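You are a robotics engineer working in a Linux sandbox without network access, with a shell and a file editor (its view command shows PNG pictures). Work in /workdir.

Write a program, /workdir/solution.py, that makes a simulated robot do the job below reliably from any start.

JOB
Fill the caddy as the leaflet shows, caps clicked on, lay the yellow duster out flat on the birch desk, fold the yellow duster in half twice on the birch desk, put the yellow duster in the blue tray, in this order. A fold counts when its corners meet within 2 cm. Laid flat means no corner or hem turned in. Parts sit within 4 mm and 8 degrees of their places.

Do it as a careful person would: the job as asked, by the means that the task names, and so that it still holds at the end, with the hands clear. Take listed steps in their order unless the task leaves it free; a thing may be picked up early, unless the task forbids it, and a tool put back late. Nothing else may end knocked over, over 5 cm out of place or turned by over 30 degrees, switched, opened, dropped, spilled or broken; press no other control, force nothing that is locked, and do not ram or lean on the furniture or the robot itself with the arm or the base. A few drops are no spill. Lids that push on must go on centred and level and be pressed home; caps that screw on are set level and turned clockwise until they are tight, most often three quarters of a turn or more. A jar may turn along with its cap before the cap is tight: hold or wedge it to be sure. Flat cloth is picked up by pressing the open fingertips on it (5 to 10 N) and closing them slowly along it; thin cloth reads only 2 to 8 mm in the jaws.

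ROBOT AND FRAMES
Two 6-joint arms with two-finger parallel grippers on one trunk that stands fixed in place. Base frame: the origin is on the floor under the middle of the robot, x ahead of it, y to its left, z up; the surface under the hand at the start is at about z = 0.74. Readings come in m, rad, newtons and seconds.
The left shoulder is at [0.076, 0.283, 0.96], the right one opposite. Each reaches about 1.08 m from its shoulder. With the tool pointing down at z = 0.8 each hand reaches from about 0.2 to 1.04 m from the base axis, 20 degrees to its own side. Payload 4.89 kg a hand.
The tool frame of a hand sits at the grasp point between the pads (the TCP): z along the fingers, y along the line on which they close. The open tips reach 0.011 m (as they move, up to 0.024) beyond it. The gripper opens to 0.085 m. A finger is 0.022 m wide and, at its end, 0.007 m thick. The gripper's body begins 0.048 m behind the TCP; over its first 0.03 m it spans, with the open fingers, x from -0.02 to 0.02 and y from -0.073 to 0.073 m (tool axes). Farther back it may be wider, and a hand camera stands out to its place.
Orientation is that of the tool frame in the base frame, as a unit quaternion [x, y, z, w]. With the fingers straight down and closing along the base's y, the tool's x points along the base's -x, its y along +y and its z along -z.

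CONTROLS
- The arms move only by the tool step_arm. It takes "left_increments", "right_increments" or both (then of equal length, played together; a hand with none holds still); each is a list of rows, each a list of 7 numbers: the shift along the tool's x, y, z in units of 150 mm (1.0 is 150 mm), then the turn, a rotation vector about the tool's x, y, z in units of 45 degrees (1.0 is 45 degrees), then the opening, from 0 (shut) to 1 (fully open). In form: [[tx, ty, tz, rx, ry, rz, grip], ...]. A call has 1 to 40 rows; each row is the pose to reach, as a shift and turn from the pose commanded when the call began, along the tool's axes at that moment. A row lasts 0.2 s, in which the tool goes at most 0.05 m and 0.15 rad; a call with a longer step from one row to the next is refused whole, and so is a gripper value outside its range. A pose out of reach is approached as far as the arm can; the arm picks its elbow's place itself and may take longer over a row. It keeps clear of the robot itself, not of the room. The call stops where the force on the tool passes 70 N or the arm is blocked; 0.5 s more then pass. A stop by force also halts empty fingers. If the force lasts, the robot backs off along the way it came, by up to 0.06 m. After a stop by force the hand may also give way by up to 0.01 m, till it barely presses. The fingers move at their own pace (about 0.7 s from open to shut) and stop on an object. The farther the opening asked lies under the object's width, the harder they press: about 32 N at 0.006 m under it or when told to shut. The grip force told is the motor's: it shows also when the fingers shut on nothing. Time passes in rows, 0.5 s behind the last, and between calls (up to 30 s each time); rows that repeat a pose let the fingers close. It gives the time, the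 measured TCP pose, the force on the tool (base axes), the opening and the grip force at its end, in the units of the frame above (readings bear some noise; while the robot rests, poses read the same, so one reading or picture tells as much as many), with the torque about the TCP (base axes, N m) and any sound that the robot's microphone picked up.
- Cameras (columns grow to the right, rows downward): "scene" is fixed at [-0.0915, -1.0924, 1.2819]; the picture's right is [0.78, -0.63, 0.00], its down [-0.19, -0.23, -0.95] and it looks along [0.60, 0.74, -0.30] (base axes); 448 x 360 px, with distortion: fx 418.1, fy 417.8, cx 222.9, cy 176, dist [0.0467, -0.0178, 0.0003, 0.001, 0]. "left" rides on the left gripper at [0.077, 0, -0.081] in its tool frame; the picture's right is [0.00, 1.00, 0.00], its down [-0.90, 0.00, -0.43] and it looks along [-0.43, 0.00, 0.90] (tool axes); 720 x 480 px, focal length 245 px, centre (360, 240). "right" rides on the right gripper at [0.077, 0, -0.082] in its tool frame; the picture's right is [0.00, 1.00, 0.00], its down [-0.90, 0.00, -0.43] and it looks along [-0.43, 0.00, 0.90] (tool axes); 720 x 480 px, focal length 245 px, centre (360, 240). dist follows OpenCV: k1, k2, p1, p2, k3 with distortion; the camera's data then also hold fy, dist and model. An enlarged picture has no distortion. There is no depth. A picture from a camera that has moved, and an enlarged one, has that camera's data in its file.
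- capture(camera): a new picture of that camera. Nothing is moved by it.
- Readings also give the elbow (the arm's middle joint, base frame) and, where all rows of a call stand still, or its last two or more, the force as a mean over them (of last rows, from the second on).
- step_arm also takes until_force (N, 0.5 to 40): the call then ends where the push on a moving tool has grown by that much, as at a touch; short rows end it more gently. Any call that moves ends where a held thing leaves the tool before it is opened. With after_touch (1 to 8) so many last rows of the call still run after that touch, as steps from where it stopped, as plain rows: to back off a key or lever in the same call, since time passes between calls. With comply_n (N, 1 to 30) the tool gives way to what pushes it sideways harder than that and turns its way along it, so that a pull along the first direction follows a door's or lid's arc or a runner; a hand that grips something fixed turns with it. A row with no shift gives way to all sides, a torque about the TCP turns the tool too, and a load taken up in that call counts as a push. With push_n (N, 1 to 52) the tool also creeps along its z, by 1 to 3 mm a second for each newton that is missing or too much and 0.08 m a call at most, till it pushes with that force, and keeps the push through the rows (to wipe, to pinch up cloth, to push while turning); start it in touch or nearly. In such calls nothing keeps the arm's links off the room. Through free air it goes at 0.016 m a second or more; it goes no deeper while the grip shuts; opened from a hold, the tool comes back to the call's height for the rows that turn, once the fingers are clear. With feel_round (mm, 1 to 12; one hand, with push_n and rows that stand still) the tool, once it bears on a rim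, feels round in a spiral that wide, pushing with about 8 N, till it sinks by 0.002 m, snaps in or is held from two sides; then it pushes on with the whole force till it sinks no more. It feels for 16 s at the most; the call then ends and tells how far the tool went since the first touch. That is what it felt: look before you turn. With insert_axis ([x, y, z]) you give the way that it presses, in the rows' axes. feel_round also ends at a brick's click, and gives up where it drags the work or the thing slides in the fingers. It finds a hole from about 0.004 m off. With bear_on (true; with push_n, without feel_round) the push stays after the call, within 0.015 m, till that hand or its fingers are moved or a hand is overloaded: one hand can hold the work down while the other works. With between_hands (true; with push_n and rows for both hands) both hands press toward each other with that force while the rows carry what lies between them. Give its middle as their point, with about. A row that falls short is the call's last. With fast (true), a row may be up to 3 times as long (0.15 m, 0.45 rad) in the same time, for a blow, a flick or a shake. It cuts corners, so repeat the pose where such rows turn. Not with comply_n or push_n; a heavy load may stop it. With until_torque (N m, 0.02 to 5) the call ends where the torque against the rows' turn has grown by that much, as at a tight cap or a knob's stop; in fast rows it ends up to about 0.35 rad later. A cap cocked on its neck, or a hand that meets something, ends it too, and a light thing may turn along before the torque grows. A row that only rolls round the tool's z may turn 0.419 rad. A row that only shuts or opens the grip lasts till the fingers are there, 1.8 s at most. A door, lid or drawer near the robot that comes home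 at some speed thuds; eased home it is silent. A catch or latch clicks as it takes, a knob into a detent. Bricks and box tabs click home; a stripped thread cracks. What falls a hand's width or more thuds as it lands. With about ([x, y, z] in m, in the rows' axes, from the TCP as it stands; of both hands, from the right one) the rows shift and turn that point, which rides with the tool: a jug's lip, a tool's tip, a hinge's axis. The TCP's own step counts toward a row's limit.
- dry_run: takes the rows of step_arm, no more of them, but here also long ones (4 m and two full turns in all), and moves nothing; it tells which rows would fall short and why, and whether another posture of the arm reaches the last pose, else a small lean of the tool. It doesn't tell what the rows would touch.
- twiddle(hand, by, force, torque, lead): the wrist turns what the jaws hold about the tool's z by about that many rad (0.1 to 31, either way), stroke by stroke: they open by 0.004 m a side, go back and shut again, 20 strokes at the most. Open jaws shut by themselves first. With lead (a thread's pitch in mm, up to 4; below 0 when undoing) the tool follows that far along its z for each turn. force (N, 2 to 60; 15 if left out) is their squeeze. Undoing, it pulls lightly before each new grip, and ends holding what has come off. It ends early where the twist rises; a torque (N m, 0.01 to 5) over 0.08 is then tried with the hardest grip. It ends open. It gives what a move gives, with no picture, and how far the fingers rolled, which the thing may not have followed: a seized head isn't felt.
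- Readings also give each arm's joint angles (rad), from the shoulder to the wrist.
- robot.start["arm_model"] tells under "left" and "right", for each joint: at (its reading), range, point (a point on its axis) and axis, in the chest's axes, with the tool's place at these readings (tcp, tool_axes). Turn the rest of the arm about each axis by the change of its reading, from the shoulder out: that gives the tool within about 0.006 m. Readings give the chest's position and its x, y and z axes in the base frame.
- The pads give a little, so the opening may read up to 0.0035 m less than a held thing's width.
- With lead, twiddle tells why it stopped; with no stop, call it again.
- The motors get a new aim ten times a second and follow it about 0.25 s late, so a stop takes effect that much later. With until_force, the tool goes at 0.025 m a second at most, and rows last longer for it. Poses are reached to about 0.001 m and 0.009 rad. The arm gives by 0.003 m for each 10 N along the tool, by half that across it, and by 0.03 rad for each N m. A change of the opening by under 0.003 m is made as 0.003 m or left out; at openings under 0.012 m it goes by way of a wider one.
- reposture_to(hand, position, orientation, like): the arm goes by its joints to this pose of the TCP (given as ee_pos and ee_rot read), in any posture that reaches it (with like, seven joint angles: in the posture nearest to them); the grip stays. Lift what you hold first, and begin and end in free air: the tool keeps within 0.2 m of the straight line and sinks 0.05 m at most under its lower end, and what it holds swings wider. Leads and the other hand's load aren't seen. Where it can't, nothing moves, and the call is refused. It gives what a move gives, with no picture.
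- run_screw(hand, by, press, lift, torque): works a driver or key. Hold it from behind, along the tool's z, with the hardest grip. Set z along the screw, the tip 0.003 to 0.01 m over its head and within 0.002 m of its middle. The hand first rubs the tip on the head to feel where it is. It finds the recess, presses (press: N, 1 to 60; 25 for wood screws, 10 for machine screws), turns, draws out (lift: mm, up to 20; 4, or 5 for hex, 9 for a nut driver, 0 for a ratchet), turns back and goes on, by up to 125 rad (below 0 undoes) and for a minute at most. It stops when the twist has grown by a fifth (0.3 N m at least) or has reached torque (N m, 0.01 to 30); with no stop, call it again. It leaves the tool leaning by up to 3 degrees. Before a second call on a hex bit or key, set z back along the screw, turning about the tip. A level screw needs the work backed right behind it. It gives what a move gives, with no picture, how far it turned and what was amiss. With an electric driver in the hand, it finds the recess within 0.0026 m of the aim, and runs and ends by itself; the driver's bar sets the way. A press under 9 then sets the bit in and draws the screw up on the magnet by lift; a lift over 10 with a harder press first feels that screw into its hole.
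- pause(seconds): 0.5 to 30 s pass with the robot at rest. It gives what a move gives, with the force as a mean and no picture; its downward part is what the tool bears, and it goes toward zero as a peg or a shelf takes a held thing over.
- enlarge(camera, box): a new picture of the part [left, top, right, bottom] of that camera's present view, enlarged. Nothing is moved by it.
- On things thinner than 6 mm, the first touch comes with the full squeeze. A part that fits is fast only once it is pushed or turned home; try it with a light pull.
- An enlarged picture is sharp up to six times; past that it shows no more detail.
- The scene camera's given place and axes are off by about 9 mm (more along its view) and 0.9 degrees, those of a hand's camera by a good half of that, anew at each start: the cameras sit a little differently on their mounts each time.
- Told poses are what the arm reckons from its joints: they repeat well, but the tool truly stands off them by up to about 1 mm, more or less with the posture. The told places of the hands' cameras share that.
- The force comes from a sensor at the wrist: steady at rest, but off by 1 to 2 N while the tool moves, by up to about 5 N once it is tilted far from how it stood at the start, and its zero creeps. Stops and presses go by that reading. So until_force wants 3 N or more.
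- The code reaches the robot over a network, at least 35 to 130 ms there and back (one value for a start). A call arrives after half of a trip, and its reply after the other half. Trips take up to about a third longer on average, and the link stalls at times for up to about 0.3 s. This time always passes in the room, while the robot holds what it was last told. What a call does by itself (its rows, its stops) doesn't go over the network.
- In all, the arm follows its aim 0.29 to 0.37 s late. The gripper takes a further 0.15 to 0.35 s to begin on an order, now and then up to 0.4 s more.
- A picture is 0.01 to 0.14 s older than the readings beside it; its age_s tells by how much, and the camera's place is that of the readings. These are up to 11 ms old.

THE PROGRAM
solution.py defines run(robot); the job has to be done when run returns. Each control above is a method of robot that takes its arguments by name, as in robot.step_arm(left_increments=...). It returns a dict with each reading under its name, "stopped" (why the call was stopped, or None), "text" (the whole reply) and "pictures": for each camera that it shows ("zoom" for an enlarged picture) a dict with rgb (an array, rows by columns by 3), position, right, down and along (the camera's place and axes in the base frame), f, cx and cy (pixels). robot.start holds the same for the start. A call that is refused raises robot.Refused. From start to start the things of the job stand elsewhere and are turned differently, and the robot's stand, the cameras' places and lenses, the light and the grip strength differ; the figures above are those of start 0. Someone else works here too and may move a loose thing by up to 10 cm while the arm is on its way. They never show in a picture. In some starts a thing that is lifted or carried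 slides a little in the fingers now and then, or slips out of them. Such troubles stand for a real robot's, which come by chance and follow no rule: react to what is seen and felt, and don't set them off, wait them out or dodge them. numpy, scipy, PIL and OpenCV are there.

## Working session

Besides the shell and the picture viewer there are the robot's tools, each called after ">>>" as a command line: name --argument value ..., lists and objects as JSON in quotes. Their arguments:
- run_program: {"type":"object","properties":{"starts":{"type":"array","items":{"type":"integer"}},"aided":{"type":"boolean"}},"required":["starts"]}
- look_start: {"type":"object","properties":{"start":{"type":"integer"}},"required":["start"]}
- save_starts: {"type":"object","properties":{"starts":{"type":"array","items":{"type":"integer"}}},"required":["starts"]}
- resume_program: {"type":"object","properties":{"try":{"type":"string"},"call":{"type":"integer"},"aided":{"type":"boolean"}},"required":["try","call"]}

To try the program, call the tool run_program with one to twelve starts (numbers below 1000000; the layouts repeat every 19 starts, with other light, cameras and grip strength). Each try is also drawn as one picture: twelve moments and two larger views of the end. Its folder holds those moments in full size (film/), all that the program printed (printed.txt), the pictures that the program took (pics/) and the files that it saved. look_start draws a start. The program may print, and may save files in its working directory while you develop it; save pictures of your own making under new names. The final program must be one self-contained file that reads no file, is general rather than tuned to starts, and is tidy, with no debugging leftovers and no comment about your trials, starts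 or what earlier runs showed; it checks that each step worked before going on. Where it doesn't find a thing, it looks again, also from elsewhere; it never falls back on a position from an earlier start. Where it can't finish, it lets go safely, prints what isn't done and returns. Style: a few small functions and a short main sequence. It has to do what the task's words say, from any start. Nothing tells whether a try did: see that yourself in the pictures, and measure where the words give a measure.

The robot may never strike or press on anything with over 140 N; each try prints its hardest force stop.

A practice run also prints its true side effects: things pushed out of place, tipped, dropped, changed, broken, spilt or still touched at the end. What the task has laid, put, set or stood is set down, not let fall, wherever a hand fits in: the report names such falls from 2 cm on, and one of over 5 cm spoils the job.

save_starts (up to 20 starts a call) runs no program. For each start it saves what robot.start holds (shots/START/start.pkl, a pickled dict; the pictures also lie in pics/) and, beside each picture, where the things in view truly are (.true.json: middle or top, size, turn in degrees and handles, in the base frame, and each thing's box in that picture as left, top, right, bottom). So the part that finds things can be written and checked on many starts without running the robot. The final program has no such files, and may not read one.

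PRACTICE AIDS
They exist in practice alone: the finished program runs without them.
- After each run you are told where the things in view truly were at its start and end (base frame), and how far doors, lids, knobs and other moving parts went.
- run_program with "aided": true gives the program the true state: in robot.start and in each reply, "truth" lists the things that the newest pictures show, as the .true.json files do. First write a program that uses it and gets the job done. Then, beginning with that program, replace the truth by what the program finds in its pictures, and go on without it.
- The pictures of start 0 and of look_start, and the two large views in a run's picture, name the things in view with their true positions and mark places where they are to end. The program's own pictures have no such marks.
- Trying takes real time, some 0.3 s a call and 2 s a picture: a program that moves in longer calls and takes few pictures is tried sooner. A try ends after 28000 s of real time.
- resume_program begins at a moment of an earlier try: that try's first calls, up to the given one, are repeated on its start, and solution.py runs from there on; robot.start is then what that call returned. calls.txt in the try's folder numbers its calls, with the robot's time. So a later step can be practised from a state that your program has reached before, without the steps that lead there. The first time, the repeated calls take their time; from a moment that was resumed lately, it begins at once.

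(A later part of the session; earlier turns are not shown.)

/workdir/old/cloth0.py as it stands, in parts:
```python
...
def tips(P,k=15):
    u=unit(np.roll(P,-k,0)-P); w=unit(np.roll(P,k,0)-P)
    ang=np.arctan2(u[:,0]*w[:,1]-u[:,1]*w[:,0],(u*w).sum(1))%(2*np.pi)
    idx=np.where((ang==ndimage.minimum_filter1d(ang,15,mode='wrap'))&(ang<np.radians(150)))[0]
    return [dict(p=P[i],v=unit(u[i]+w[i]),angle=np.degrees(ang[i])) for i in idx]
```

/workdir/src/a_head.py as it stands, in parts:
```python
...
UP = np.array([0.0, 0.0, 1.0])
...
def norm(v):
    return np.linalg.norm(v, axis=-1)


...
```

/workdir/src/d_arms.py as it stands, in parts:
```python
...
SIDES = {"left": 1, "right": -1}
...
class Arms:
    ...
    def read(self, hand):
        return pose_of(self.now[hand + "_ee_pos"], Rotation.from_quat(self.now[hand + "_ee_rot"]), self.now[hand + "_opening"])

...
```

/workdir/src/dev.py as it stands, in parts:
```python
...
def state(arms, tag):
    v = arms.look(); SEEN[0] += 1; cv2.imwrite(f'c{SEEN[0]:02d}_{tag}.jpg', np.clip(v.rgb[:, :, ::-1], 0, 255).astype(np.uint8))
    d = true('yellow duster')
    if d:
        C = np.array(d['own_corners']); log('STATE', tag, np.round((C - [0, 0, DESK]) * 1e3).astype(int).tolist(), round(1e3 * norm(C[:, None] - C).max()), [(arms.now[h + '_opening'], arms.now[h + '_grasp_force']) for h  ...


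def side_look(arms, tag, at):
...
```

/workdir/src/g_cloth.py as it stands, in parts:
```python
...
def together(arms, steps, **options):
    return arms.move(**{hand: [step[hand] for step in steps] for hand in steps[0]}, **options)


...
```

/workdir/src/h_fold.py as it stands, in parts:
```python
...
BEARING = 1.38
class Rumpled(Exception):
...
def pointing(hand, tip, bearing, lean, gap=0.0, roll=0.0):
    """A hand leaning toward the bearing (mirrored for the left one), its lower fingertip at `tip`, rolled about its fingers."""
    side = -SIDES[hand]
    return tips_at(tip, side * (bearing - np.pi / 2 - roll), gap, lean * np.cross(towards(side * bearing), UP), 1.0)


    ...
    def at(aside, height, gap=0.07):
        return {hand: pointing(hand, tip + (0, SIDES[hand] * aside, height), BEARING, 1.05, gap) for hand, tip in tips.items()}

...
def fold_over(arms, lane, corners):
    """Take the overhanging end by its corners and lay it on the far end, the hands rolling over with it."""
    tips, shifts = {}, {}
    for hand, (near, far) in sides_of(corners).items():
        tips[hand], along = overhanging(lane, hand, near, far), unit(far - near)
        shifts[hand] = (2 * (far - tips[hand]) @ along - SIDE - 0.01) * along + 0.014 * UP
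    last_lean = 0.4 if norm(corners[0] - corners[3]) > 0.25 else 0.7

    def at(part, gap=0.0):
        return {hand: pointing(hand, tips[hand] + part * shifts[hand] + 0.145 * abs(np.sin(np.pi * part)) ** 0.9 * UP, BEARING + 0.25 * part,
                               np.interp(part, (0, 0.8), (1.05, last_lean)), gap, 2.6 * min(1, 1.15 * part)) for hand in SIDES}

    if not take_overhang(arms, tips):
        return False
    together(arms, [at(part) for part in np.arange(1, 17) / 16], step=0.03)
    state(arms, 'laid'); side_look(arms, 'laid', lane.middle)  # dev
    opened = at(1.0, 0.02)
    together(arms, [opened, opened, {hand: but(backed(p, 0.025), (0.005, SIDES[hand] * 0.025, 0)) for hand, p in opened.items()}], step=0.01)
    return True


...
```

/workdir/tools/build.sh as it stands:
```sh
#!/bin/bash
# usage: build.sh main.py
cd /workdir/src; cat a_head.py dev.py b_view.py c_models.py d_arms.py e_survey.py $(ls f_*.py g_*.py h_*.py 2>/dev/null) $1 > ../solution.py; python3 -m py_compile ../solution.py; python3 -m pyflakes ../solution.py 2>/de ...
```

View /workdir/view/m.png

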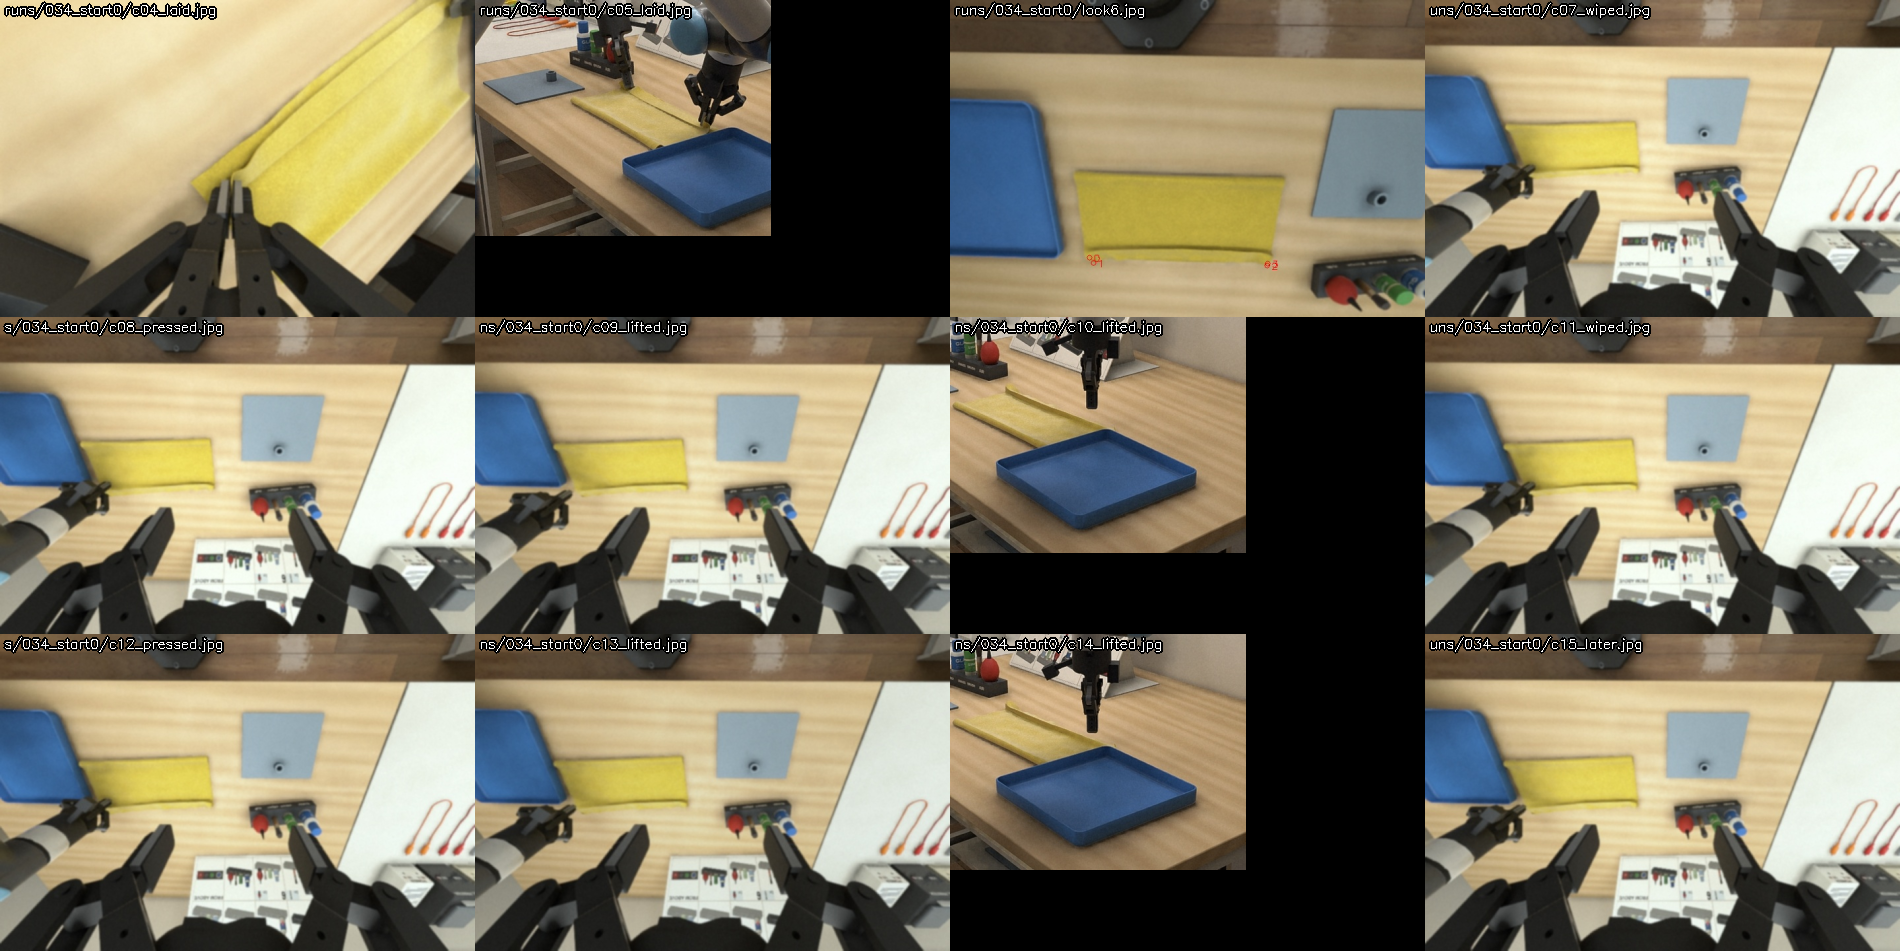

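```bash
cd /workdir; ls runs/033_start0 runs/034_start0; cat tools/mont.py; grep -E "STATE|GAPS|EDGE|sheet" runs/033_start0/log.txt | cut -c1-260; echo; grep -E "STATE|GAPS|EDGE|sheet" runs/034_start0/log.txt | cut -c1-260
```

```text
runs/033_start0:
c02_under.jpg
c03_gripped.jpg
c04_laid.jpg
c05_laid.jpg
calls.txt
film
film.png
log.txt
look0.jpg
look1.jpg
look6.jpg
o0.pkl
o1.pkl
o6.pkl
pics
printed.txt
solution.py

runs/034_start0:
c02_under.jpg
c03_gripped.jpg
c04_laid.jpg
c05_laid.jpg
c07_wiped.jpg
c08_pressed.jpg
c09_lifted.jpg
c10_lifted.jpg
c11_wiped.jpg
c12_pressed.jpg
c13_lifted.jpg
c14_lifted.jpg
c15_later.jpg
calls.txt
film
film.png
log.txt
look0.jpg
look1.jpg
look6.jpg
o0.pkl
o1.pkl
o6.pkl
pics
printed.txt
solution.py
import sys,cv2,numpy as np
def mont(files,out,cols=3,scale=1.0,labels=None):
    ims=[]
    for i,f in enumerate(files):
        im=cv2.imread(f) if isinstance(f,str) else f.copy()
        im=cv2.resize(im,None,fx=scale,fy=scale,interpolation=cv2.INTER_AREA if scale<1 else cv2.INTER_CUBIC)
        lab=labels[i] if labels else (f[-28:] if isinstance(f,str) else str(i))
        cv2.putText(im,lab,(4,14),cv2.FONT_HERSHEY_SIMPLEX,0.45,(0,0,0),3);cv2.putText(im,lab,(4,14),cv2.FONT_HERSHEY_SIMPLEX,0.45,(255,255,255),1)
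        ims.append(im)
    h=max(i.shape[0] for i in ims);w=max(i.shape[1] for i in ims)
    rows=(len(ims)+cols-1)//cols
    M=np.zeros((rows*h,cols*w,3),np.uint8)
    for i,im in enumerate(ims):
        M[i//cols*h:i//cols*h+im.shape[0],i%cols*w:i%cols*w+im.shape[1]]=im
    cv2.imwrite(out,M)
if __name__=='__main__':
    mont(sys.argv[4:],sys.argv[1],int(sys.argv[2]),float(sys.argv[3]))
GAPS 0.35 0.35 [342, 326, 347, 350, 486, 479] 0.97 0.753 [[0.745, -0.053, 0.742], [0.405, -0.014, 0.741], [0.423, 0.312, 0.746], [0.77, 0.297, 0.741]]
sheet [0.3502, 0.3523, 0.3496, 0.3451] [0.009, 0.005, 0.007, 0.005] 0.993 [[0.398, -0.027], [0.747, -0.05], [0.77, 0.302], [0.421, 0.318]]
EDGE [0.027, 0.049] 0.02 -0.056
GAPS 0.35 0.35 [329, 331, 349, 349, 486, 473] 0.95 0.749 [[0.72, -0.053, 0.742], [0.392, -0.039, 0.72], [0.377, 0.292, 0.73], [0.726, 0.296, 0.741]]
sheet [0.3312, 0.3493, 0.3393, 0.3476] [0.005, 0.005, 0.007, 0.007] 0.952 [[0.391, -0.048], [0.722, -0.048], [0.724, 0.301], [0.385, 0.299]]
EDGE [0.002, 0.005] 0.0 0.003
STATE under [[720, -53, 2], [389, -35, 6], [376, 290, 15], [726, 296, 1]] 486 [(0.0703, 0.1), (0.0703, 0.0)]
STATE gripped [[720, -53, 2], [387, -35, 6], [375, 284, 7], [726, 296, 1]] 482 [(0.0024, 31.9), (0.0019, 32.1)]
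STATE laid [[735, -51, 1], [697, -30, 25], [712, 277, 27], [725, 299, 1]] 350 [(0.0019, 31.7), (0.0019, 32.0)]
GAPS 0.177 0.35 [20, 334, 4, 350, 347, 337] 0.5 0.757 [[0.735, -0.051, 0.741], [0.727, -0.038, 0.754], [0.722, 0.296, 0.743], [0.724, 0.299, 0.741]]
sheet [0.1698, 0.3533, 0.1769, 0.3585] [0.003, 0.007, 0.006, 0.002] 0.992 [[0.565, -0.063], [0.734, -0.053], [0.724, 0.3], [0.547, 0.295]]

GAPS 0.35 0.35 [342, 326, 347, 350, 486, 479] 0.97 0.753 [[0.745, -0.053, 0.742], [0.405, -0.014, 0.741], [0.423, 0.312, 0.746], [0.77, 0.297, 0.741]]
sheet [0.3502, 0.3522, 0.3495, 0.3451] [0.009, 0.005, 0.007, 0.005] 0.993 [[0.398, -0.027], [0.747, -0.05], [0.77, 0.301], [0.421, 0.318]]
EDGE [0.027, 0.049] 0.02 -0.056
GAPS 0.35 0.35 [329, 329, 348, 349, 485, 472] 0.95 0.749 [[0.719, -0.053, 0.742], [0.391, -0.037, 0.719], [0.377, 0.292, 0.729], [0.725, 0.296, 0.741]]
sheet [0.3305, 0.3498, 0.338, 0.345] [0.005, 0.005, 0.007, 0.007] 0.945 [[0.391, -0.047], [0.721, -0.049], [0.724, 0.301], [0.386, 0.298]]
EDGE [0.001, 0.004] 0.001 -0.0
STATE under [[719, -53, 2], [390, -36, 7], [376, 289, 16], [725, 296, 1]] 485 [(0.0703, 0.1), (0.0703, 0.1)]
STATE gripped [[719, -53, 2], [387, -34, 7], [374, 289, 13], [725, 296, 1]] 486 [(0.0019, 31.7), (0.0019, 31.7)]
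STATE laid [[720, -53, 3], [696, -31, 27], [709, 281, 34], [728, 297, 1]] 350 [(0.0016, 31.7), (0.0019, 31.4)]
GAPS 0.177 0.35 [19, 333, 12, 350, 345, 338] 0.47 0.762 [[0.72, -0.052, 0.741], [0.725, -0.04, 0.755], [0.728, 0.293, 0.752], [0.729, 0.298, 0.741]]
sheet [0.1593, 0.3592, 0.159, 0.3552] [0.0, 0.002, 0.001, 0.0] 0.922 [[0.563, -0.053], [0.722, -0.059], [0.727, 0.301], [0.568, 0.303]]
STATE wiped [[740, -70, 1], [752, -63, 9], [731, 275, 12], [731, 281, 1]] 351 [(0.0852, 0.1), (0.0, 26.0)]
STATE pressed [[740, -70, 1], [753, -63, 9], [731, 275, 12], [731, 281, 1]] 351 [(0.0852, 0.1), (0.0, 25.5)]
STATE lifted [[746, -75, 2], [756, -66, 9], [733, 270, 12], [732, 276, 1]] 351 [(0.0852, 0.1), (0.0, 25.7)]
STATE wiped [[746, -75, 2], [756, -66, 9], [733, 270, 12], [732, 276, 1]] 351 [(0.0852, 0.2), (0.0, 26.0)]
STATE pressed [[747, -75, 2], [757, -65, 9], [733, 270, 12], [732, 276, 1]] 351 [(0.0852, 0.0), (0.0, 25.7)]
STATE lifted [[746, -75, 2], [757, -66, 9], [733, 270, 12], [732, 276, 1]] 351 [(0.0852, 0.1), (0.0, 25.9)]
STATE later [[746, -75, 2], [757, -66, 9], [733, 270, 12], [732, 276, 1]] 351 [(0.0852, 0.1), (0.0, 25.9)]
```

```bash
cd /workdir; python3 - <<'E'
import cv2,glob
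import numpy as np
fs=sorted(glob.glob('runs/033_start0/c*laid.jpg'))[:2]+sorted(glob.glob('runs/033_start0/look*.jpg'))[-1:]+sorted(glob.glob('runs/034_start0/c*laid.jpg'))[:2]+['runs/034_start0/look6.jpg']
print(fs)
ims=[cv2.resize(cv2.imread(f),(660,480)) for f in fs]
cv2.imwrite('view/m.png',np.vstack([np.hstack(ims[:3]),np.hstack(ims[3:6])]))
E
```

```text
['runs/033_start0/c04_laid.jpg', 'runs/033_start0/c05_laid.jpg', 'runs/033_start0/look6.jpg', 'runs/034_start0/c04_laid.jpg', 'runs/034_start0/c05_laid.jpg', 'runs/034_start0/look6.jpg']
```

View /workdir/view/m.png

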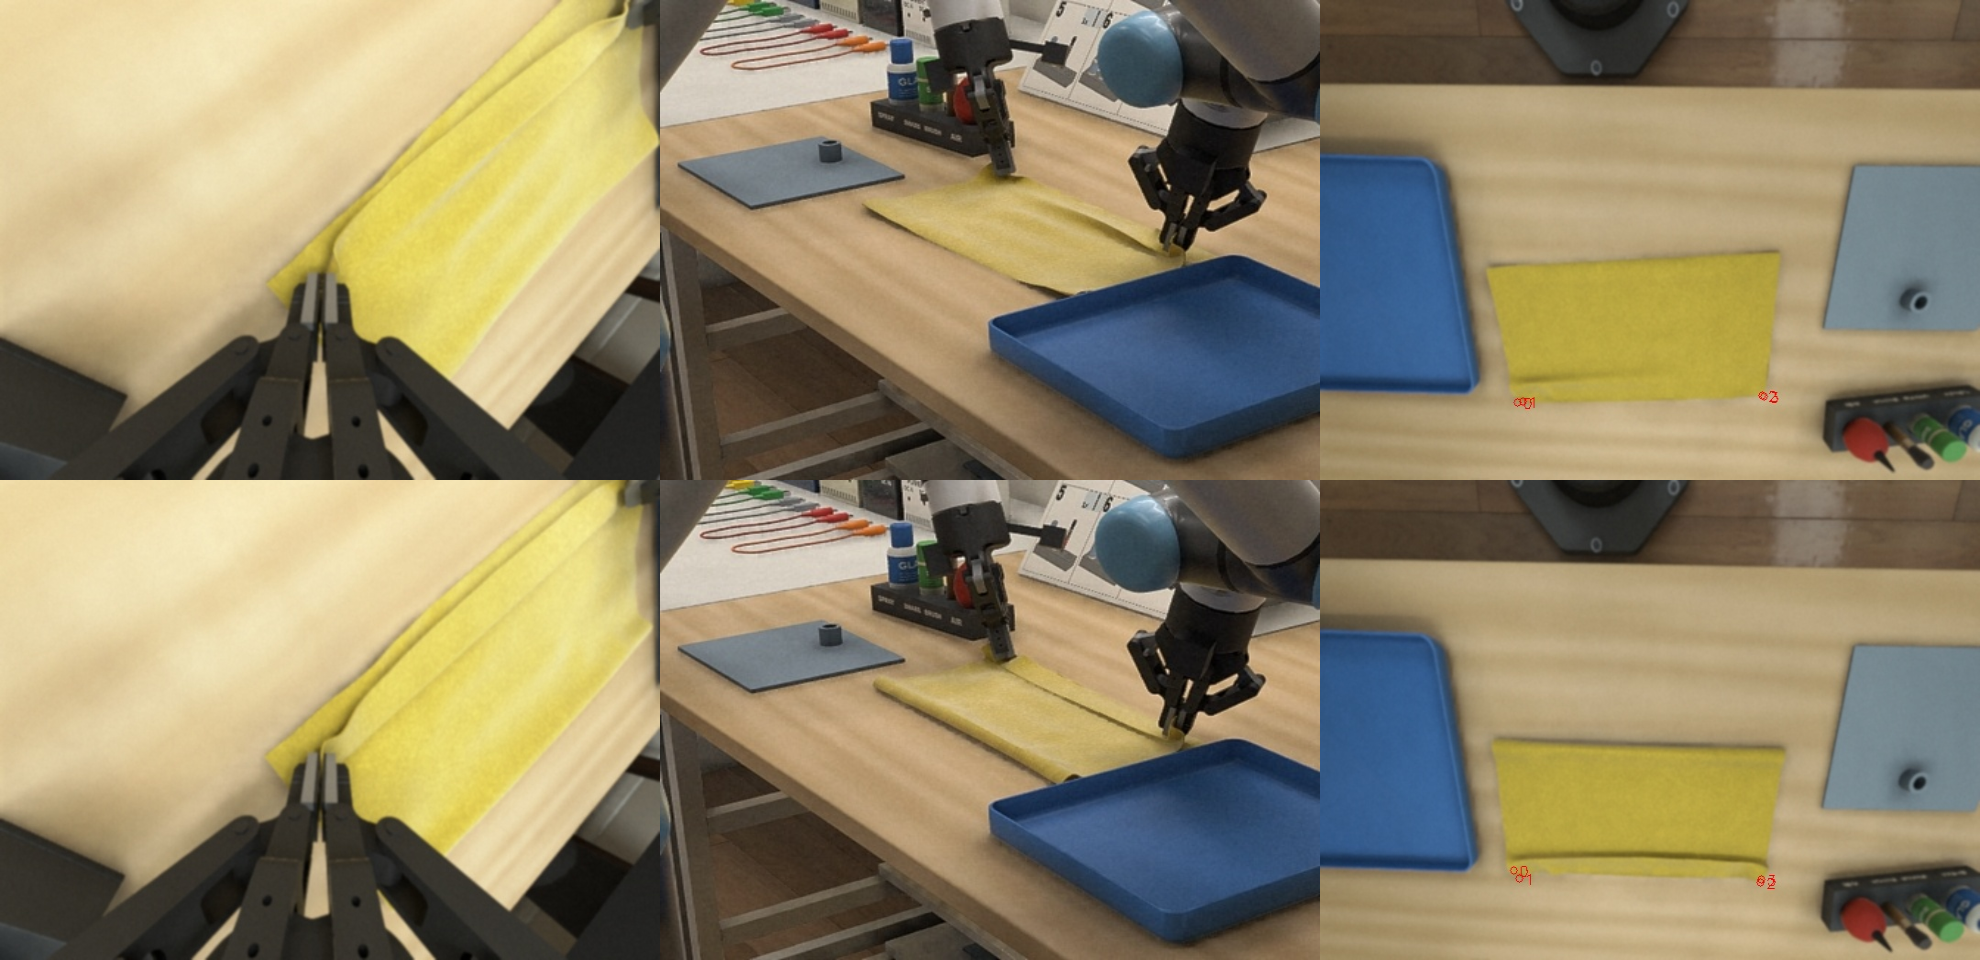

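```bash
cd /workdir; cat tools/mkres.py; cat src/x4.py; python3 - <<'E'
import re
p='src/h_fold.py'; s=open(p).read()
s=s.replace("""        return {hand: pointing(hand, tips[hand] + part * shifts[hand] + 0.145 * abs(np.sin(np.pi * part)) ** 0.9 * UP, BEARING + 0.25 * part,
                               np.interp(part, (0, 0.8), (1.05, last_lean)), gap, 2.6 * min(1, 1.15 * part)) for hand in SIDES}
""","""        height, lean = np.interp(part, (0, 0.3, 0.5, 1), (0, 0.115, 0.15, 0)), np.interp(part, (0, 0.8), (1.05, last_lean))
        return {hand: pointing(hand, tips[hand] + part * shifts[hand] + height * UP, BEARING + 0.25 * part, lean, gap, 2.6 * min(1, 1.15 * part))
                for hand in SIDES}
""")
s=s.replace("""    together(arms, [at(part) for part in np.arange(1, 17) / 16], step=0.03)
""","""    for k in range(8):  # dev
        together(arms, [at(part) for part in np.arange(2 * k + 1, 2 * k + 3) / 16], step=0.03); state(arms, f'arc{k}'); k % 2 and side_look(arms, f'arc{k}', lane.middle)  # dev
""")
open(p,'w').write(s)
E
```

```text
# mkres.py RUN_startS 'body' : main for a resume experiment
import sys,re
L=open(f'/workdir/runs/{sys.argv[1]}/log.txt').read()
m=re.search(r'MOUNT (\[.*?\]) (\[.*?\])',L); f=re.search(r'FILLED \S+ \S+ (\[.*?\]) (\S+)',L); y=re.findall(r'\nlane \[\S+ (\S+),',L)[3]
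body='\n'.join('        '+l for l in sys.argv[2].strip().split('\n'))
things=f"caddy = Caddy(np.array({f[1]}), {f[2]}); things = [caddy] + [Part(s, np.r_[caddy.at(HOLES[s][0])[:2], FLOOR], UP) for s in HOLES]" if f else "things = []"
open('/workdir/src/x4.py','w').write(f'''def run(robot):
    View.mount = np.array({m[1]}); View.birch = np.array({m[2]})
    {things}
    arms = Arms(Counted(robot)); lane = Lane(things); lane.middle[1] = {y}
    try:
{body}
    except Exception:
        import traceback; log(traceback.format_exc())
''')
def run(robot):
    View.mount = np.array([0.004782080673685951, -0.0006274656689614483, -0.003001390804636407, 0.0013529864640328736, -0.0027072614949312616, -0.0036803219496550636]); View.birch = np.array([179.00656127929688, 159.39901733398438, 119.61878967285156])
    caddy = Caddy(np.array([0.746, 0.487, 0.774]), -1.452); things = [caddy] + [Part(s, np.r_[caddy.at(HOLES[s][0])[:2], FLOOR], UP) for s in HOLES]
    arms = Arms(Counted(robot)); lane = Lane(things); lane.middle[1] = 0.135
    try:
        at_edge(arms, lane, SIDE, SIDE, fold_over)
        c = see_sheet(arms, lane, HALF, SIDE); inward = unit(c[3] - c[2] + (c[2] - c[1]) * 0.5) * (1, 1, 0); inward = unit(np.array([-1.0, 1, 0]))
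        at = lambda d, h: pose(c[1] + d * inward + UP * (fingertip(0) + h), -np.pi / 4, 0.0)
        arms.move(left=[pose((0.55, 0.35, 1.1))], right=[at(0.05, 0.1)])
        for push in (10, 35):
            arms.move(right=[at(0.055, 0.04), at(0.055, 0.04)]); arms.move(right=[at(0.055, 0.005), at(0.012, 0.005)], step=0.006); state(arms, "wiped")
            arms.move(right=[at(0.012, 0.003)] * 20, push_n=push); state(arms, "pressed")
            arms.move(right=[at(0.012, 0.06)] * 4); state(arms, "lifted"); side_look(arms, "lifted", c[1])
        arms.robot.pause(seconds=10); state(arms, "later")
    except Exception:
        import traceback; log(traceback.format_exc())
```

```bash
cd /workdir; python3 tools/mkres.py 032_start0 'at_edge(arms, lane, SIDE, SIDE, fold_over)
turn_right(arms, see_sheet(arms, lane, HALF, SIDE), lane.middle)
at_edge(arms, lane, SIDE, HALF, fold_over)
turn_right(arms, see_sheet(arms, lane, HALF, HALF), (lane.edge + 0.13, lane.middle[Y]))
at_edge(arms, lane, HALF, HALF, stow)
check_tray(arms)'; bash tools/build.sh x4.py
```

```text
(no output)
```

>>> resume_program --try "032_start0" --call 220 --aided true

```text
start 0: the program ran to its end; ended at 647 s after 126 calls; force stops 0; side effects: none; picture: runs/035_start0/film.png
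truly, at the start (base frame, m): cleaning caddy middle [0.747, 0.487, 0.757], turned -83.0 degrees; mister bottle middle [0.485, 0.463, 0.799], turned -169.0 degrees; swab tube middle [0.562, 0.533, 0.786], turned -172.0 degrees; dusting brush middle [0.597, 0.462, 0.802], turned -90.0 degrees; air blower middle [0.691, 0.528, 0.784], turned 111.0 degrees; mister cap middle [0.477, 0.529, 0.76], turned -55.0 degrees; tube cap middle [0.458, 0.399, 0.755], turned -103.0 degrees; yellow duster middle [0.721, 0.159, 0.758], its own corners [[0.677, 0.141, 0.741], [0.635, 0.211, 0.764], [0.811, 0.152, 0.744], [0.834, 0.077, 0.742]], 21% lying open; blue tray top [0.586, -0.22, 0.744], turned -91.0 degrees; blue tray middle [0.586, -0.22, 0.754], turned -91.0 degrees; bottle board middle [0.549, 0.462, 0.754], turned -90.0 degrees
truly, at the end (base frame, m): cleaning caddy middle [0.747, 0.487, 0.757], turned -83.0 degrees; mister bottle middle [0.737, 0.553, 0.798], turned -69.0 degrees; swab tube middle [0.744, 0.503, 0.785], turned -71.0 degrees; dusting brush middle [0.749, 0.461, 0.801], turned 10.0 degrees; air blower middle [0.754, 0.419, 0.804], turned -145.0 degrees; mister cap middle [0.737, 0.553, 0.841], turned 45.0 degrees; tube cap middle [0.744, 0.503, 0.828], turned -6.0 degrees; yellow duster middle [0.585, -0.222, 0.748], its own corners [[0.661, -0.307, 0.753], [0.664, -0.307, 0.747], [0.674, -0.304, 0.746], [0.673, -0.307, 0.745]], 26% lying open; birch desk top [0.799, 0.137, 0.74], turned 90.0 degrees; blue tray top [0.586, -0.22, 0.744], turned -91.0 degrees
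```

```bash
cd /workdir; grep -E "STATE|GAPS|EDGE|sheet|INSIDE" runs/035_start0/log.txt | cut -c1-200 | sed -E 's/\[\(0\.0[0-9]+, [0-9.]+\), .*$//'; ls runs/035_start0
```

```text
GAPS 0.35 0.35 [342, 326, 347, 350, 486, 479] 0.97 0.753 [[0.745, -0.053, 0.742], [0.405, -0.014, 0.741], [0.423, 0.312, 0.746], [0.77, 0.297, 0.741]]
sheet [0.3502, 0.3522, 0.3495, 0.3451] [0.009, 0.005, 0.007, 0.005] 0.993 [[0.398, -0.027], [0.747, -0.05], [0.77, 0.301], [0.421, 0.318]]
EDGE [0.027, 0.049] 0.02 -0.056
GAPS 0.35 0.35 [328, 331, 348, 349, 486, 472] 0.95 0.749 [[0.719, -0.053, 0.742], [0.392, -0.038, 0.719], [0.377, 0.293, 0.73], [0.725, 0.296, 0.741]]
sheet [0.3286, 0.3496, 0.3385, 0.3467] [0.004, 0.005, 0.007, 0.007] 0.946 [[0.393, -0.048], [0.721, -0.049], [0.724, 0.3], [0.385, 0.299]]
EDGE [0.001, 0.004] 0.0 0.001
STATE under [[719, -53, 2], [391, -38, 7], [377, 290, 17], [725, 296, 1]] 485 
STATE gripped [[719, -53, 2], [386, -34, 6], [375, 284, 8], [725, 296, 1]] 482 
STATE arc0 [[719, -53, 2], [426, -35, 52], [416, 282, 59], [725, 296, 1]] 455 
STATE arc1 [[719, -53, 2], [464, -34, 104], [459, 280, 112], [725, 296, 1]] 437 
STATE arc2 [[719, -53, 1], [503, -34, 139], [501, 278, 148], [725, 296, 1]] 423 
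STATE arc3 [[722, -54, 1], [541, -33, 164], [544, 276, 173], [724, 295, 1]] 413 
STATE arc4 [[723, -54, 1], [580, -32, 129], [587, 275, 136], [723, 295, 1]] 381 
STATE arc5 [[723, -54, 1], [617, -31, 95], [629, 275, 101], [723, 295, 1]] 356 
STATE arc6 [[723, -54, 1], [657, -30, 60], [672, 277, 63], [723, 295, 1]] 349 
STATE arc7 [[732, -55, 1], [696, -30, 24], [711, 276, 28], [726, 297, 1]] 352 
STATE laid [[732, -55, 1], [696, -30, 24], [711, 276, 28], [726, 297, 1]] 352 
GAPS 0.177 0.35 [21, 335, 3, 352, 351, 336] 0.49 0.757 [[0.732, -0.055, 0.742], [0.725, -0.039, 0.755], [0.722, 0.296, 0.743], [0.725, 0.297, 0.741]]
sheet [0.1692, 0.3532, 0.1767, 0.357] [0.004, 0.006, 0.006, 0.003] 0.987 [[0.564, -0.062], [0.733, -0.055], [0.726, 0.298], [0.549, 0.294]]
GAPS 0.35 0.177 [21, 333, 3, 350, 349, 334] 0.5 0.756 [[0.44, 0.035, 0.742], [0.455, 0.044, 0.754], [0.788, 0.067, 0.743], [0.789, 0.064, 0.741]]
sheet [0.3508, 0.1739, 0.3528, 0.1717] [0.003, 0.006, 0.001, 0.003] 0.979 [[0.439, 0.034], [0.789, 0.063], [0.77, 0.236], [0.419, 0.205]]
EDGE [0.07, 0.052] -0.005 0.086
GAPS 0.35 0.177 [23, 341, 3, 350, 349, 342] 0.5 0.751 [[0.378, 0.039, 0.728], [0.386, 0.045, 0.749], [0.727, 0.045, 0.743], [0.728, 0.042, 0.741]]
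sheet [0.3553, 0.1741, 0.3384, 0.172] [0.012, 0.005, 0.002, 0.006] 0.963 [[0.372, 0.039], [0.727, 0.042], [0.725, 0.216], [0.386, 0.21]]
EDGE [0.007, 0.005] -0.001 0.015
STATE under [[375, 42, 13], [390, 49, 19], [727, 45, 3], [728, 42, 1]] 353 
STATE gripped [[375, 41, 15], [389, 47, 12], [726, 45, 3], [727, 42, 1]] 352 
STATE arc0 [[417, 44, 65], [431, 47, 57], [726, 45, 3], [727, 42, 1]] 317 
STATE arc1 [[459, 46, 117], [471, 47, 105], [726, 45, 3], [727, 42, 1]] 292 
STATE arc2 [[502, 48, 154], [509, 47, 138], [726, 45, 3], [727, 42, 1]] 272 
STATE arc3 [[545, 50, 179], [547, 47, 161], [726, 45, 3], [727, 42, 1]] 255 
STATE arc4 [[588, 52, 144], [584, 48, 127], [726, 45, 3], [727, 42, 1]] 200 
STATE arc5 [[632, 54, 109], [622, 50, 93], [726, 45, 3], [727, 42, 1]] 144 
STATE arc6 [[674, 54, 72], [660, 53, 59], [726, 45, 3], [727, 42, 1]] 89 
STATE arc7 [[715, 55, 37], [702, 53, 23], [733, 45, 3], [734, 42, 1]] 43 
STATE laid [[715, 55, 37], [701, 53, 23], [733, 45, 3], [734, 42, 1]] 43 
GAPS 0.177 0.177 [10, 12, 3, 13, 11, 13] 0.26 0.76 [[0.727, 0.043, 0.751], [0.723, 0.041, 0.741], [0.735, 0.045, 0.743], [0.736, 0.043, 0.741]]
sheet [0.1754, 0.1794, 0.1777, 0.1792] [0.002, 0.005, 0.003, 0.002] 1.009 [[0.559, 0.038], [0.734, 0.041], [0.733, 0.221], [0.555, 0.218]]
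GAPS 0.177 0.177 [9, 11, 3, 13, 12, 12] 0.27 0.76 [[0.443, 0.056, 0.75], [0.443, 0.058, 0.741], [0.447, 0.047, 0.743], [0.445, 0.046, 0.741]]
sheet [0.1781, 0.1756, 0.1787, 0.1788] [0.005, 0.002, 0.002, 0.002] 1.008 [[0.44, 0.047], [0.618, 0.049], [0.619, 0.225], [0.44, 0.226]]
EDGE [0.071, 0.071] 0.011 0.001
GAPS 0.177 0.177 [10, 12, 3, 15, 13, 13] 0.26 0.76 [[0.373, 0.045, 0.74], [0.376, 0.049, 0.731], [0.38, 0.037, 0.732], [0.379, 0.036, 0.729]]
sheet [0.1783, 0.1764, 0.1802, 0.1768] [0.01, 0.002, 0.001, 0.002] 1.008 [[0.372, 0.038], [0.55, 0.039], [0.548, 0.215], [0.368, 0.214]]
EDGE [0.003, 0.001] 0.001 0.006
STATE under [[374, 49, 20], [373, 48, 11], [378, 40, 17], [377, 39, 15]] 12 
STATE gripped [[372, 44, 19], [371, 46, 16], [377, 38, 19], [376, 40, 17]] 10 
GAPS tray [6, 10, 3, 14, 15, 9] 0.26 0.765 [[0.661, -0.307, 0.753], [0.664, -0.307, 0.747], [0.674, -0.304, 0.746], [0.673, -0.307, 0.745]]
sheet [0.1753, 0.1758, 0.1739, 0.1806] [0.002, 0.006, 0.003, 0.002] 0.99 [[0.495, -0.31], [0.67, -0.305], [0.669, -0.13], [0.496, -0.129]]
INSIDE 0.09439264891687912
c02_under.jpg
c03_gripped.jpg
c04_arc0.jpg
c05_arc1.jpg
c06_arc1.jpg
c07_arc2.jpg
c08_arc3.jpg
c09_arc3.jpg
c10_arc4.jpg
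c11_arc5.jpg
c12_arc5.jpg
c13_arc6.jpg
c14_arc7.jpg
c15_arc7.jpg
c16_laid.jpg
c17_laid.jpg
c21_under.jpg
c22_gripped.jpg
c23_arc0.jpg
c24_arc1.jpg
c25_arc1.jpg
c26_arc2.jpg
c27_arc3.jpg
c28_arc3.jpg
c29_arc4.jpg
c30_arc5.jpg
c31_arc5.jpg
c32_arc6.jpg
c33_arc7.jpg
c34_arc7.jpg
c35_laid.jpg
c36_laid.jpg
c41_under.jpg
c42_gripped.jpg
calls.txt
film
film.png
log.txt
look0.jpg
look1.jpg
look18.jpg
look19.jpg
look20.jpg
look37.jpg
look38.jpg
look39.jpg
look40.jpg
look43.jpg
o0.pkl
o1.pkl
o18.pkl
o19.pkl
o20.pkl
o37.pkl
o38.pkl
o39.pkl
pics
printed.txt
solution.py
```

```bash
cd /workdir; python3 - <<'E'
import cv2,glob
import numpy as np
R='runs/035_start0/'
fs=[R+f for f in 'c09_arc3.jpg c12_arc5.jpg c15_arc7.jpg look18.jpg c28_arc3.jpg c31_arc5.jpg c34_arc7.jpg c35_laid.jpg look37.jpg look38.jpg c42_gripped.jpg look43.jpg'.split()]
ims=[cv2.resize(cv2.imread(f),(495,400)) for f in fs]
cv2.imwrite('view/m.png',np.vstack([np.hstack(ims[k:k+4]) for k in (0,4,8)]))
E
```

```text
(no output)
```

View /workdir/view/m.png

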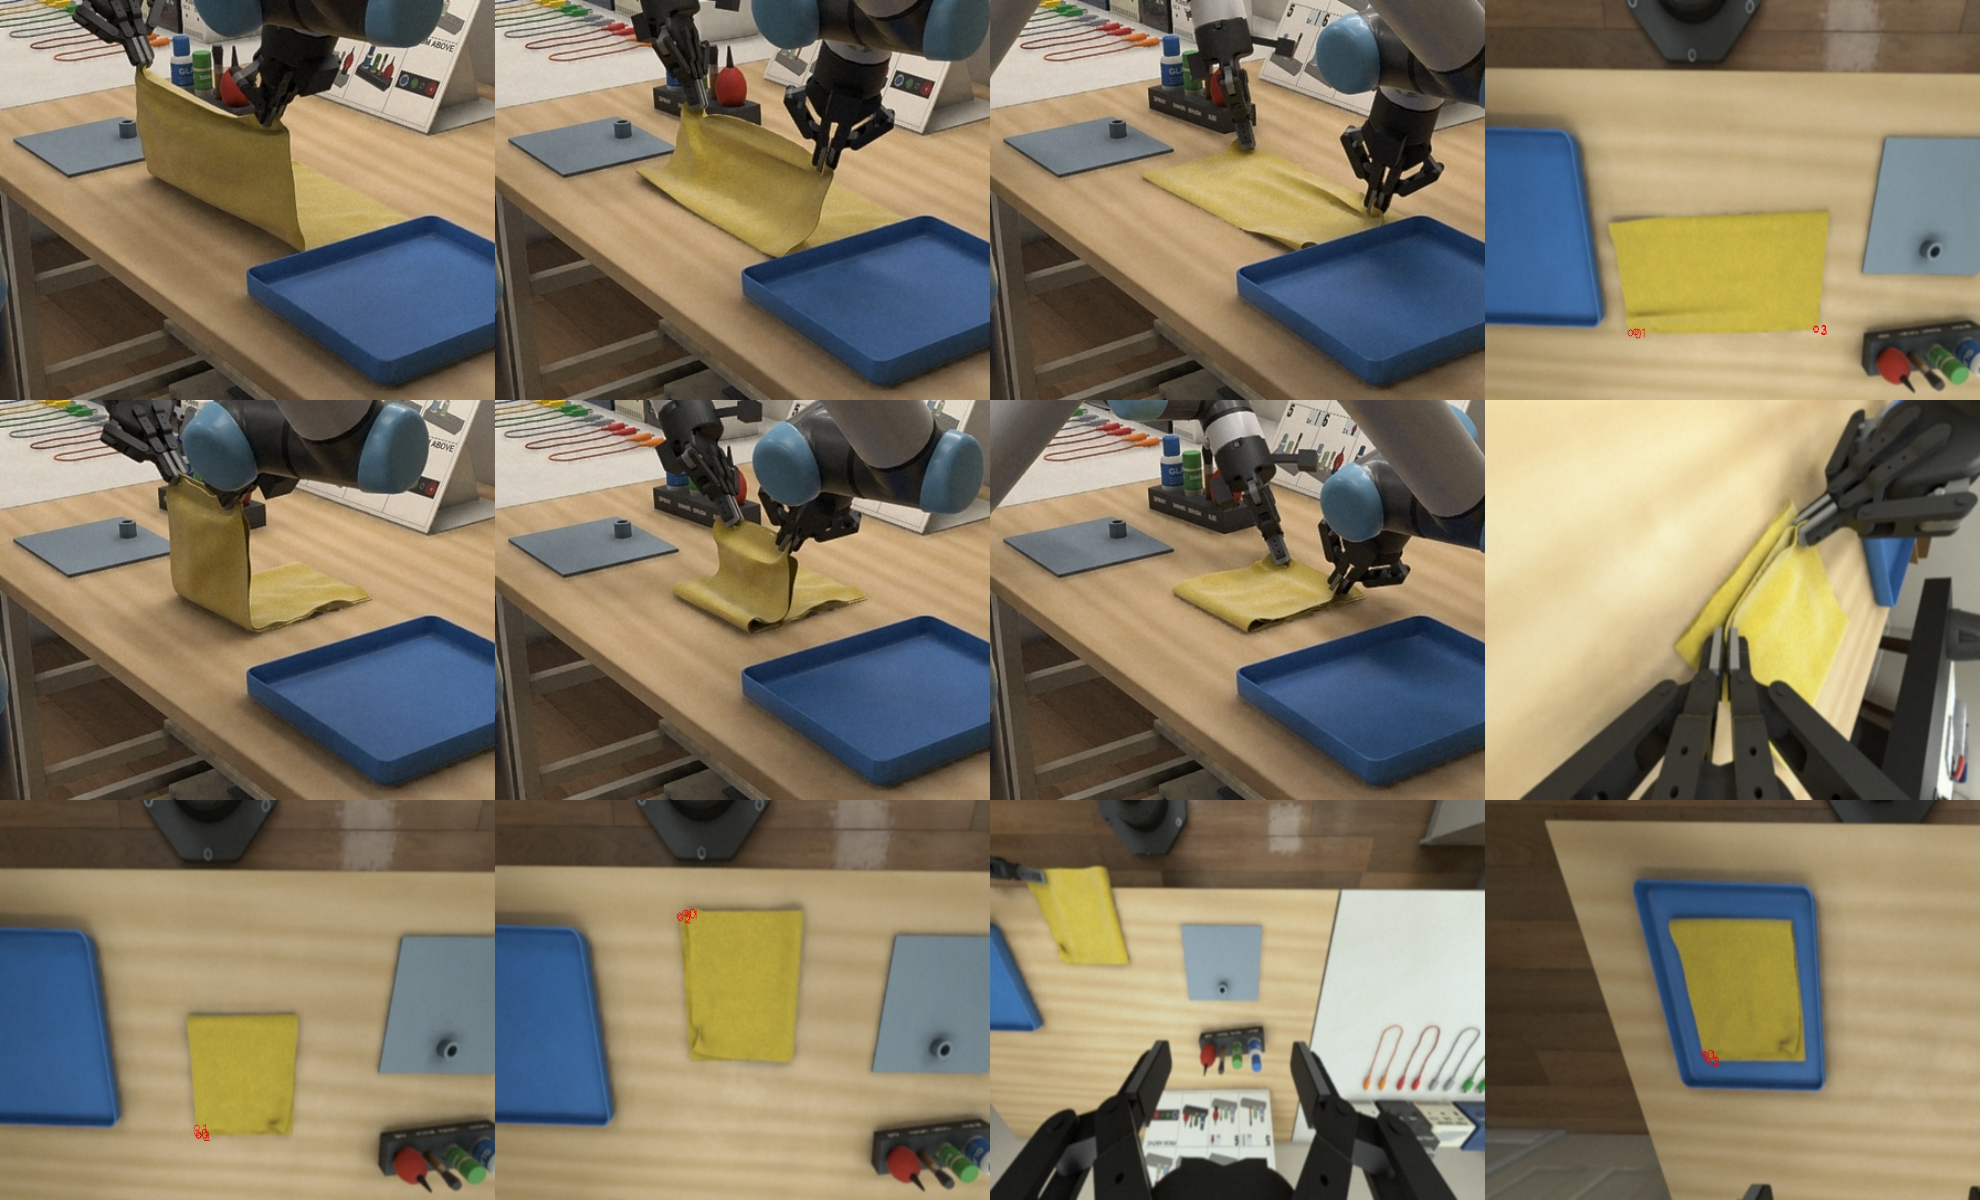

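```bash
cd /workdir; python3 - <<'E'
p='src/h_fold.py'; s=open(p).read()
s=s.replace("""    for k in range(8):  # dev
        together(arms, [at(part) for part in np.arange(2 * k + 1, 2 * k + 3) / 16], step=0.03); state(arms, f'arc{k}'); k % 2 and side_look(arms, f'arc{k}', lane.middle)  # dev
""","""    together(arms, [at(part) for part in np.arange(1, 17) / 16], step=0.03)
""")
s=s.replace("    last_lean = 0.4 if norm(corners[0] - corners[3]) > 0.25 else 0.7\n","    peak, last_lean = (0.15, 0.4) if norm(corners[0] - corners[3]) > 0.25 else (0.157, 0.7)\n").replace("(0, 0.115, 0.15, 0))","(0, 0.115, peak, 0))")
open(p,'w').write(s)
E
grep -nE "find mister b|CMP .*mister b|grasp|spot|STOP|still" runs/032_start5/log.txt | cut -c1-230 | head -50; ls runs/032_start5
```

```text
22:find mister bottle [((0.52), 6), ((1.66), 72), ((1.67), 72), ((0.8), 71)]
23:CMP survey mister bottle [0.689, 0.36, 0.774] [-0.8, 1.8, 1.2] tilt 72 72
37:find mister bottle [((-0.18), 6), ((0.5), 48), ((1.56), 72), ((0.37), 75), ((1.55), 72)]
38:CMP close mister bottle [0.689, 0.358, 0.773] [-0.7, -0.1, 0.5] tilt 72 72
39:CMP settled mister bottle [0.689, 0.358, 0.773] [-0.7, -0.1, 0.5] tilt 72 72
40:grasp mister bottle -0.0026 [0.703, 0.356, 0.783, 0.154, 0.862, 0.115, 0.053] 0.0108
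42:still 1.63 [1.0, 0.3, 1.4]
46:spot [0.635, 0.64, 0.808, 0.0, -0.401, -0.0, 0.0]
49:  #33 t=74.9 re=147 l n=12 aim=[0.635, 0.64, 0.8, 0.0, -0.401, -0.0, 0.0] d=[0.4, 0.5, 7.8] F=[1.5, -1.0, 0.2] op=0.0367 gf=34.9  STOP stopped in row 11 (left hand): the force on the tool changed by as muc
58:find mister bottle [((0.99), 0), ((0.99), 0), ((0.99), 0), ((0.99), 0), ((0.99), 0)]
59:CMP close mister bottle [0.641, 0.641, 0.792] [0.3, -0.3, -0.8] tilt 0 0
60:CMP settled mister bottle [0.641, 0.641, 0.793] [0.4, -0.3, 0.0] tilt 0 0
61:grasp mister bottle 0.0084 [0.641, 0.641, 0.81, 0.0, -0.0, 0.0, 0.053] 0.012
63:still 1.23 [-1.0, -0.0, 1.1]
67:  #52 t=118.7 re=218 l n=18 aim=[0.715, 0.52, 0.95, 0.004, 0.001, 1.745, 0.0] d=[-66.7, 109.2, 0.6] F=[0.5, 0.2, -0.4] op=0.0 gf=22.2  STOP stopped in row 6 (left hand): the held thing left the tool; the comman
78:find mister bottle [((0.56), 0), ((0.61), 32), ((0.6), 32), ((-0.19), 26)]
95:find mister bottle [((0.33), 1), ((0.19), 42), ((0.09), 65), ((-0.09), 53)]
111:find mister bottle [((0.73), 0), ((0.53), 40), ((0.56), 33), ((-0.33), 29)]
128:find mister bottle [((0.55), 1), ((0.65), 32), ((0.63), 30), ((-0.24), 26)]
144:find mister bottle [((0.58), 0), ((0.62), 33), ((0.71), 24), ((-0.22), 28)]
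calls.txt
film
film.png
log.txt
p01_check.jpg
p03_check.jpg
pics
printed.txt
solution.py
v00.pkl
v02.pkl
```

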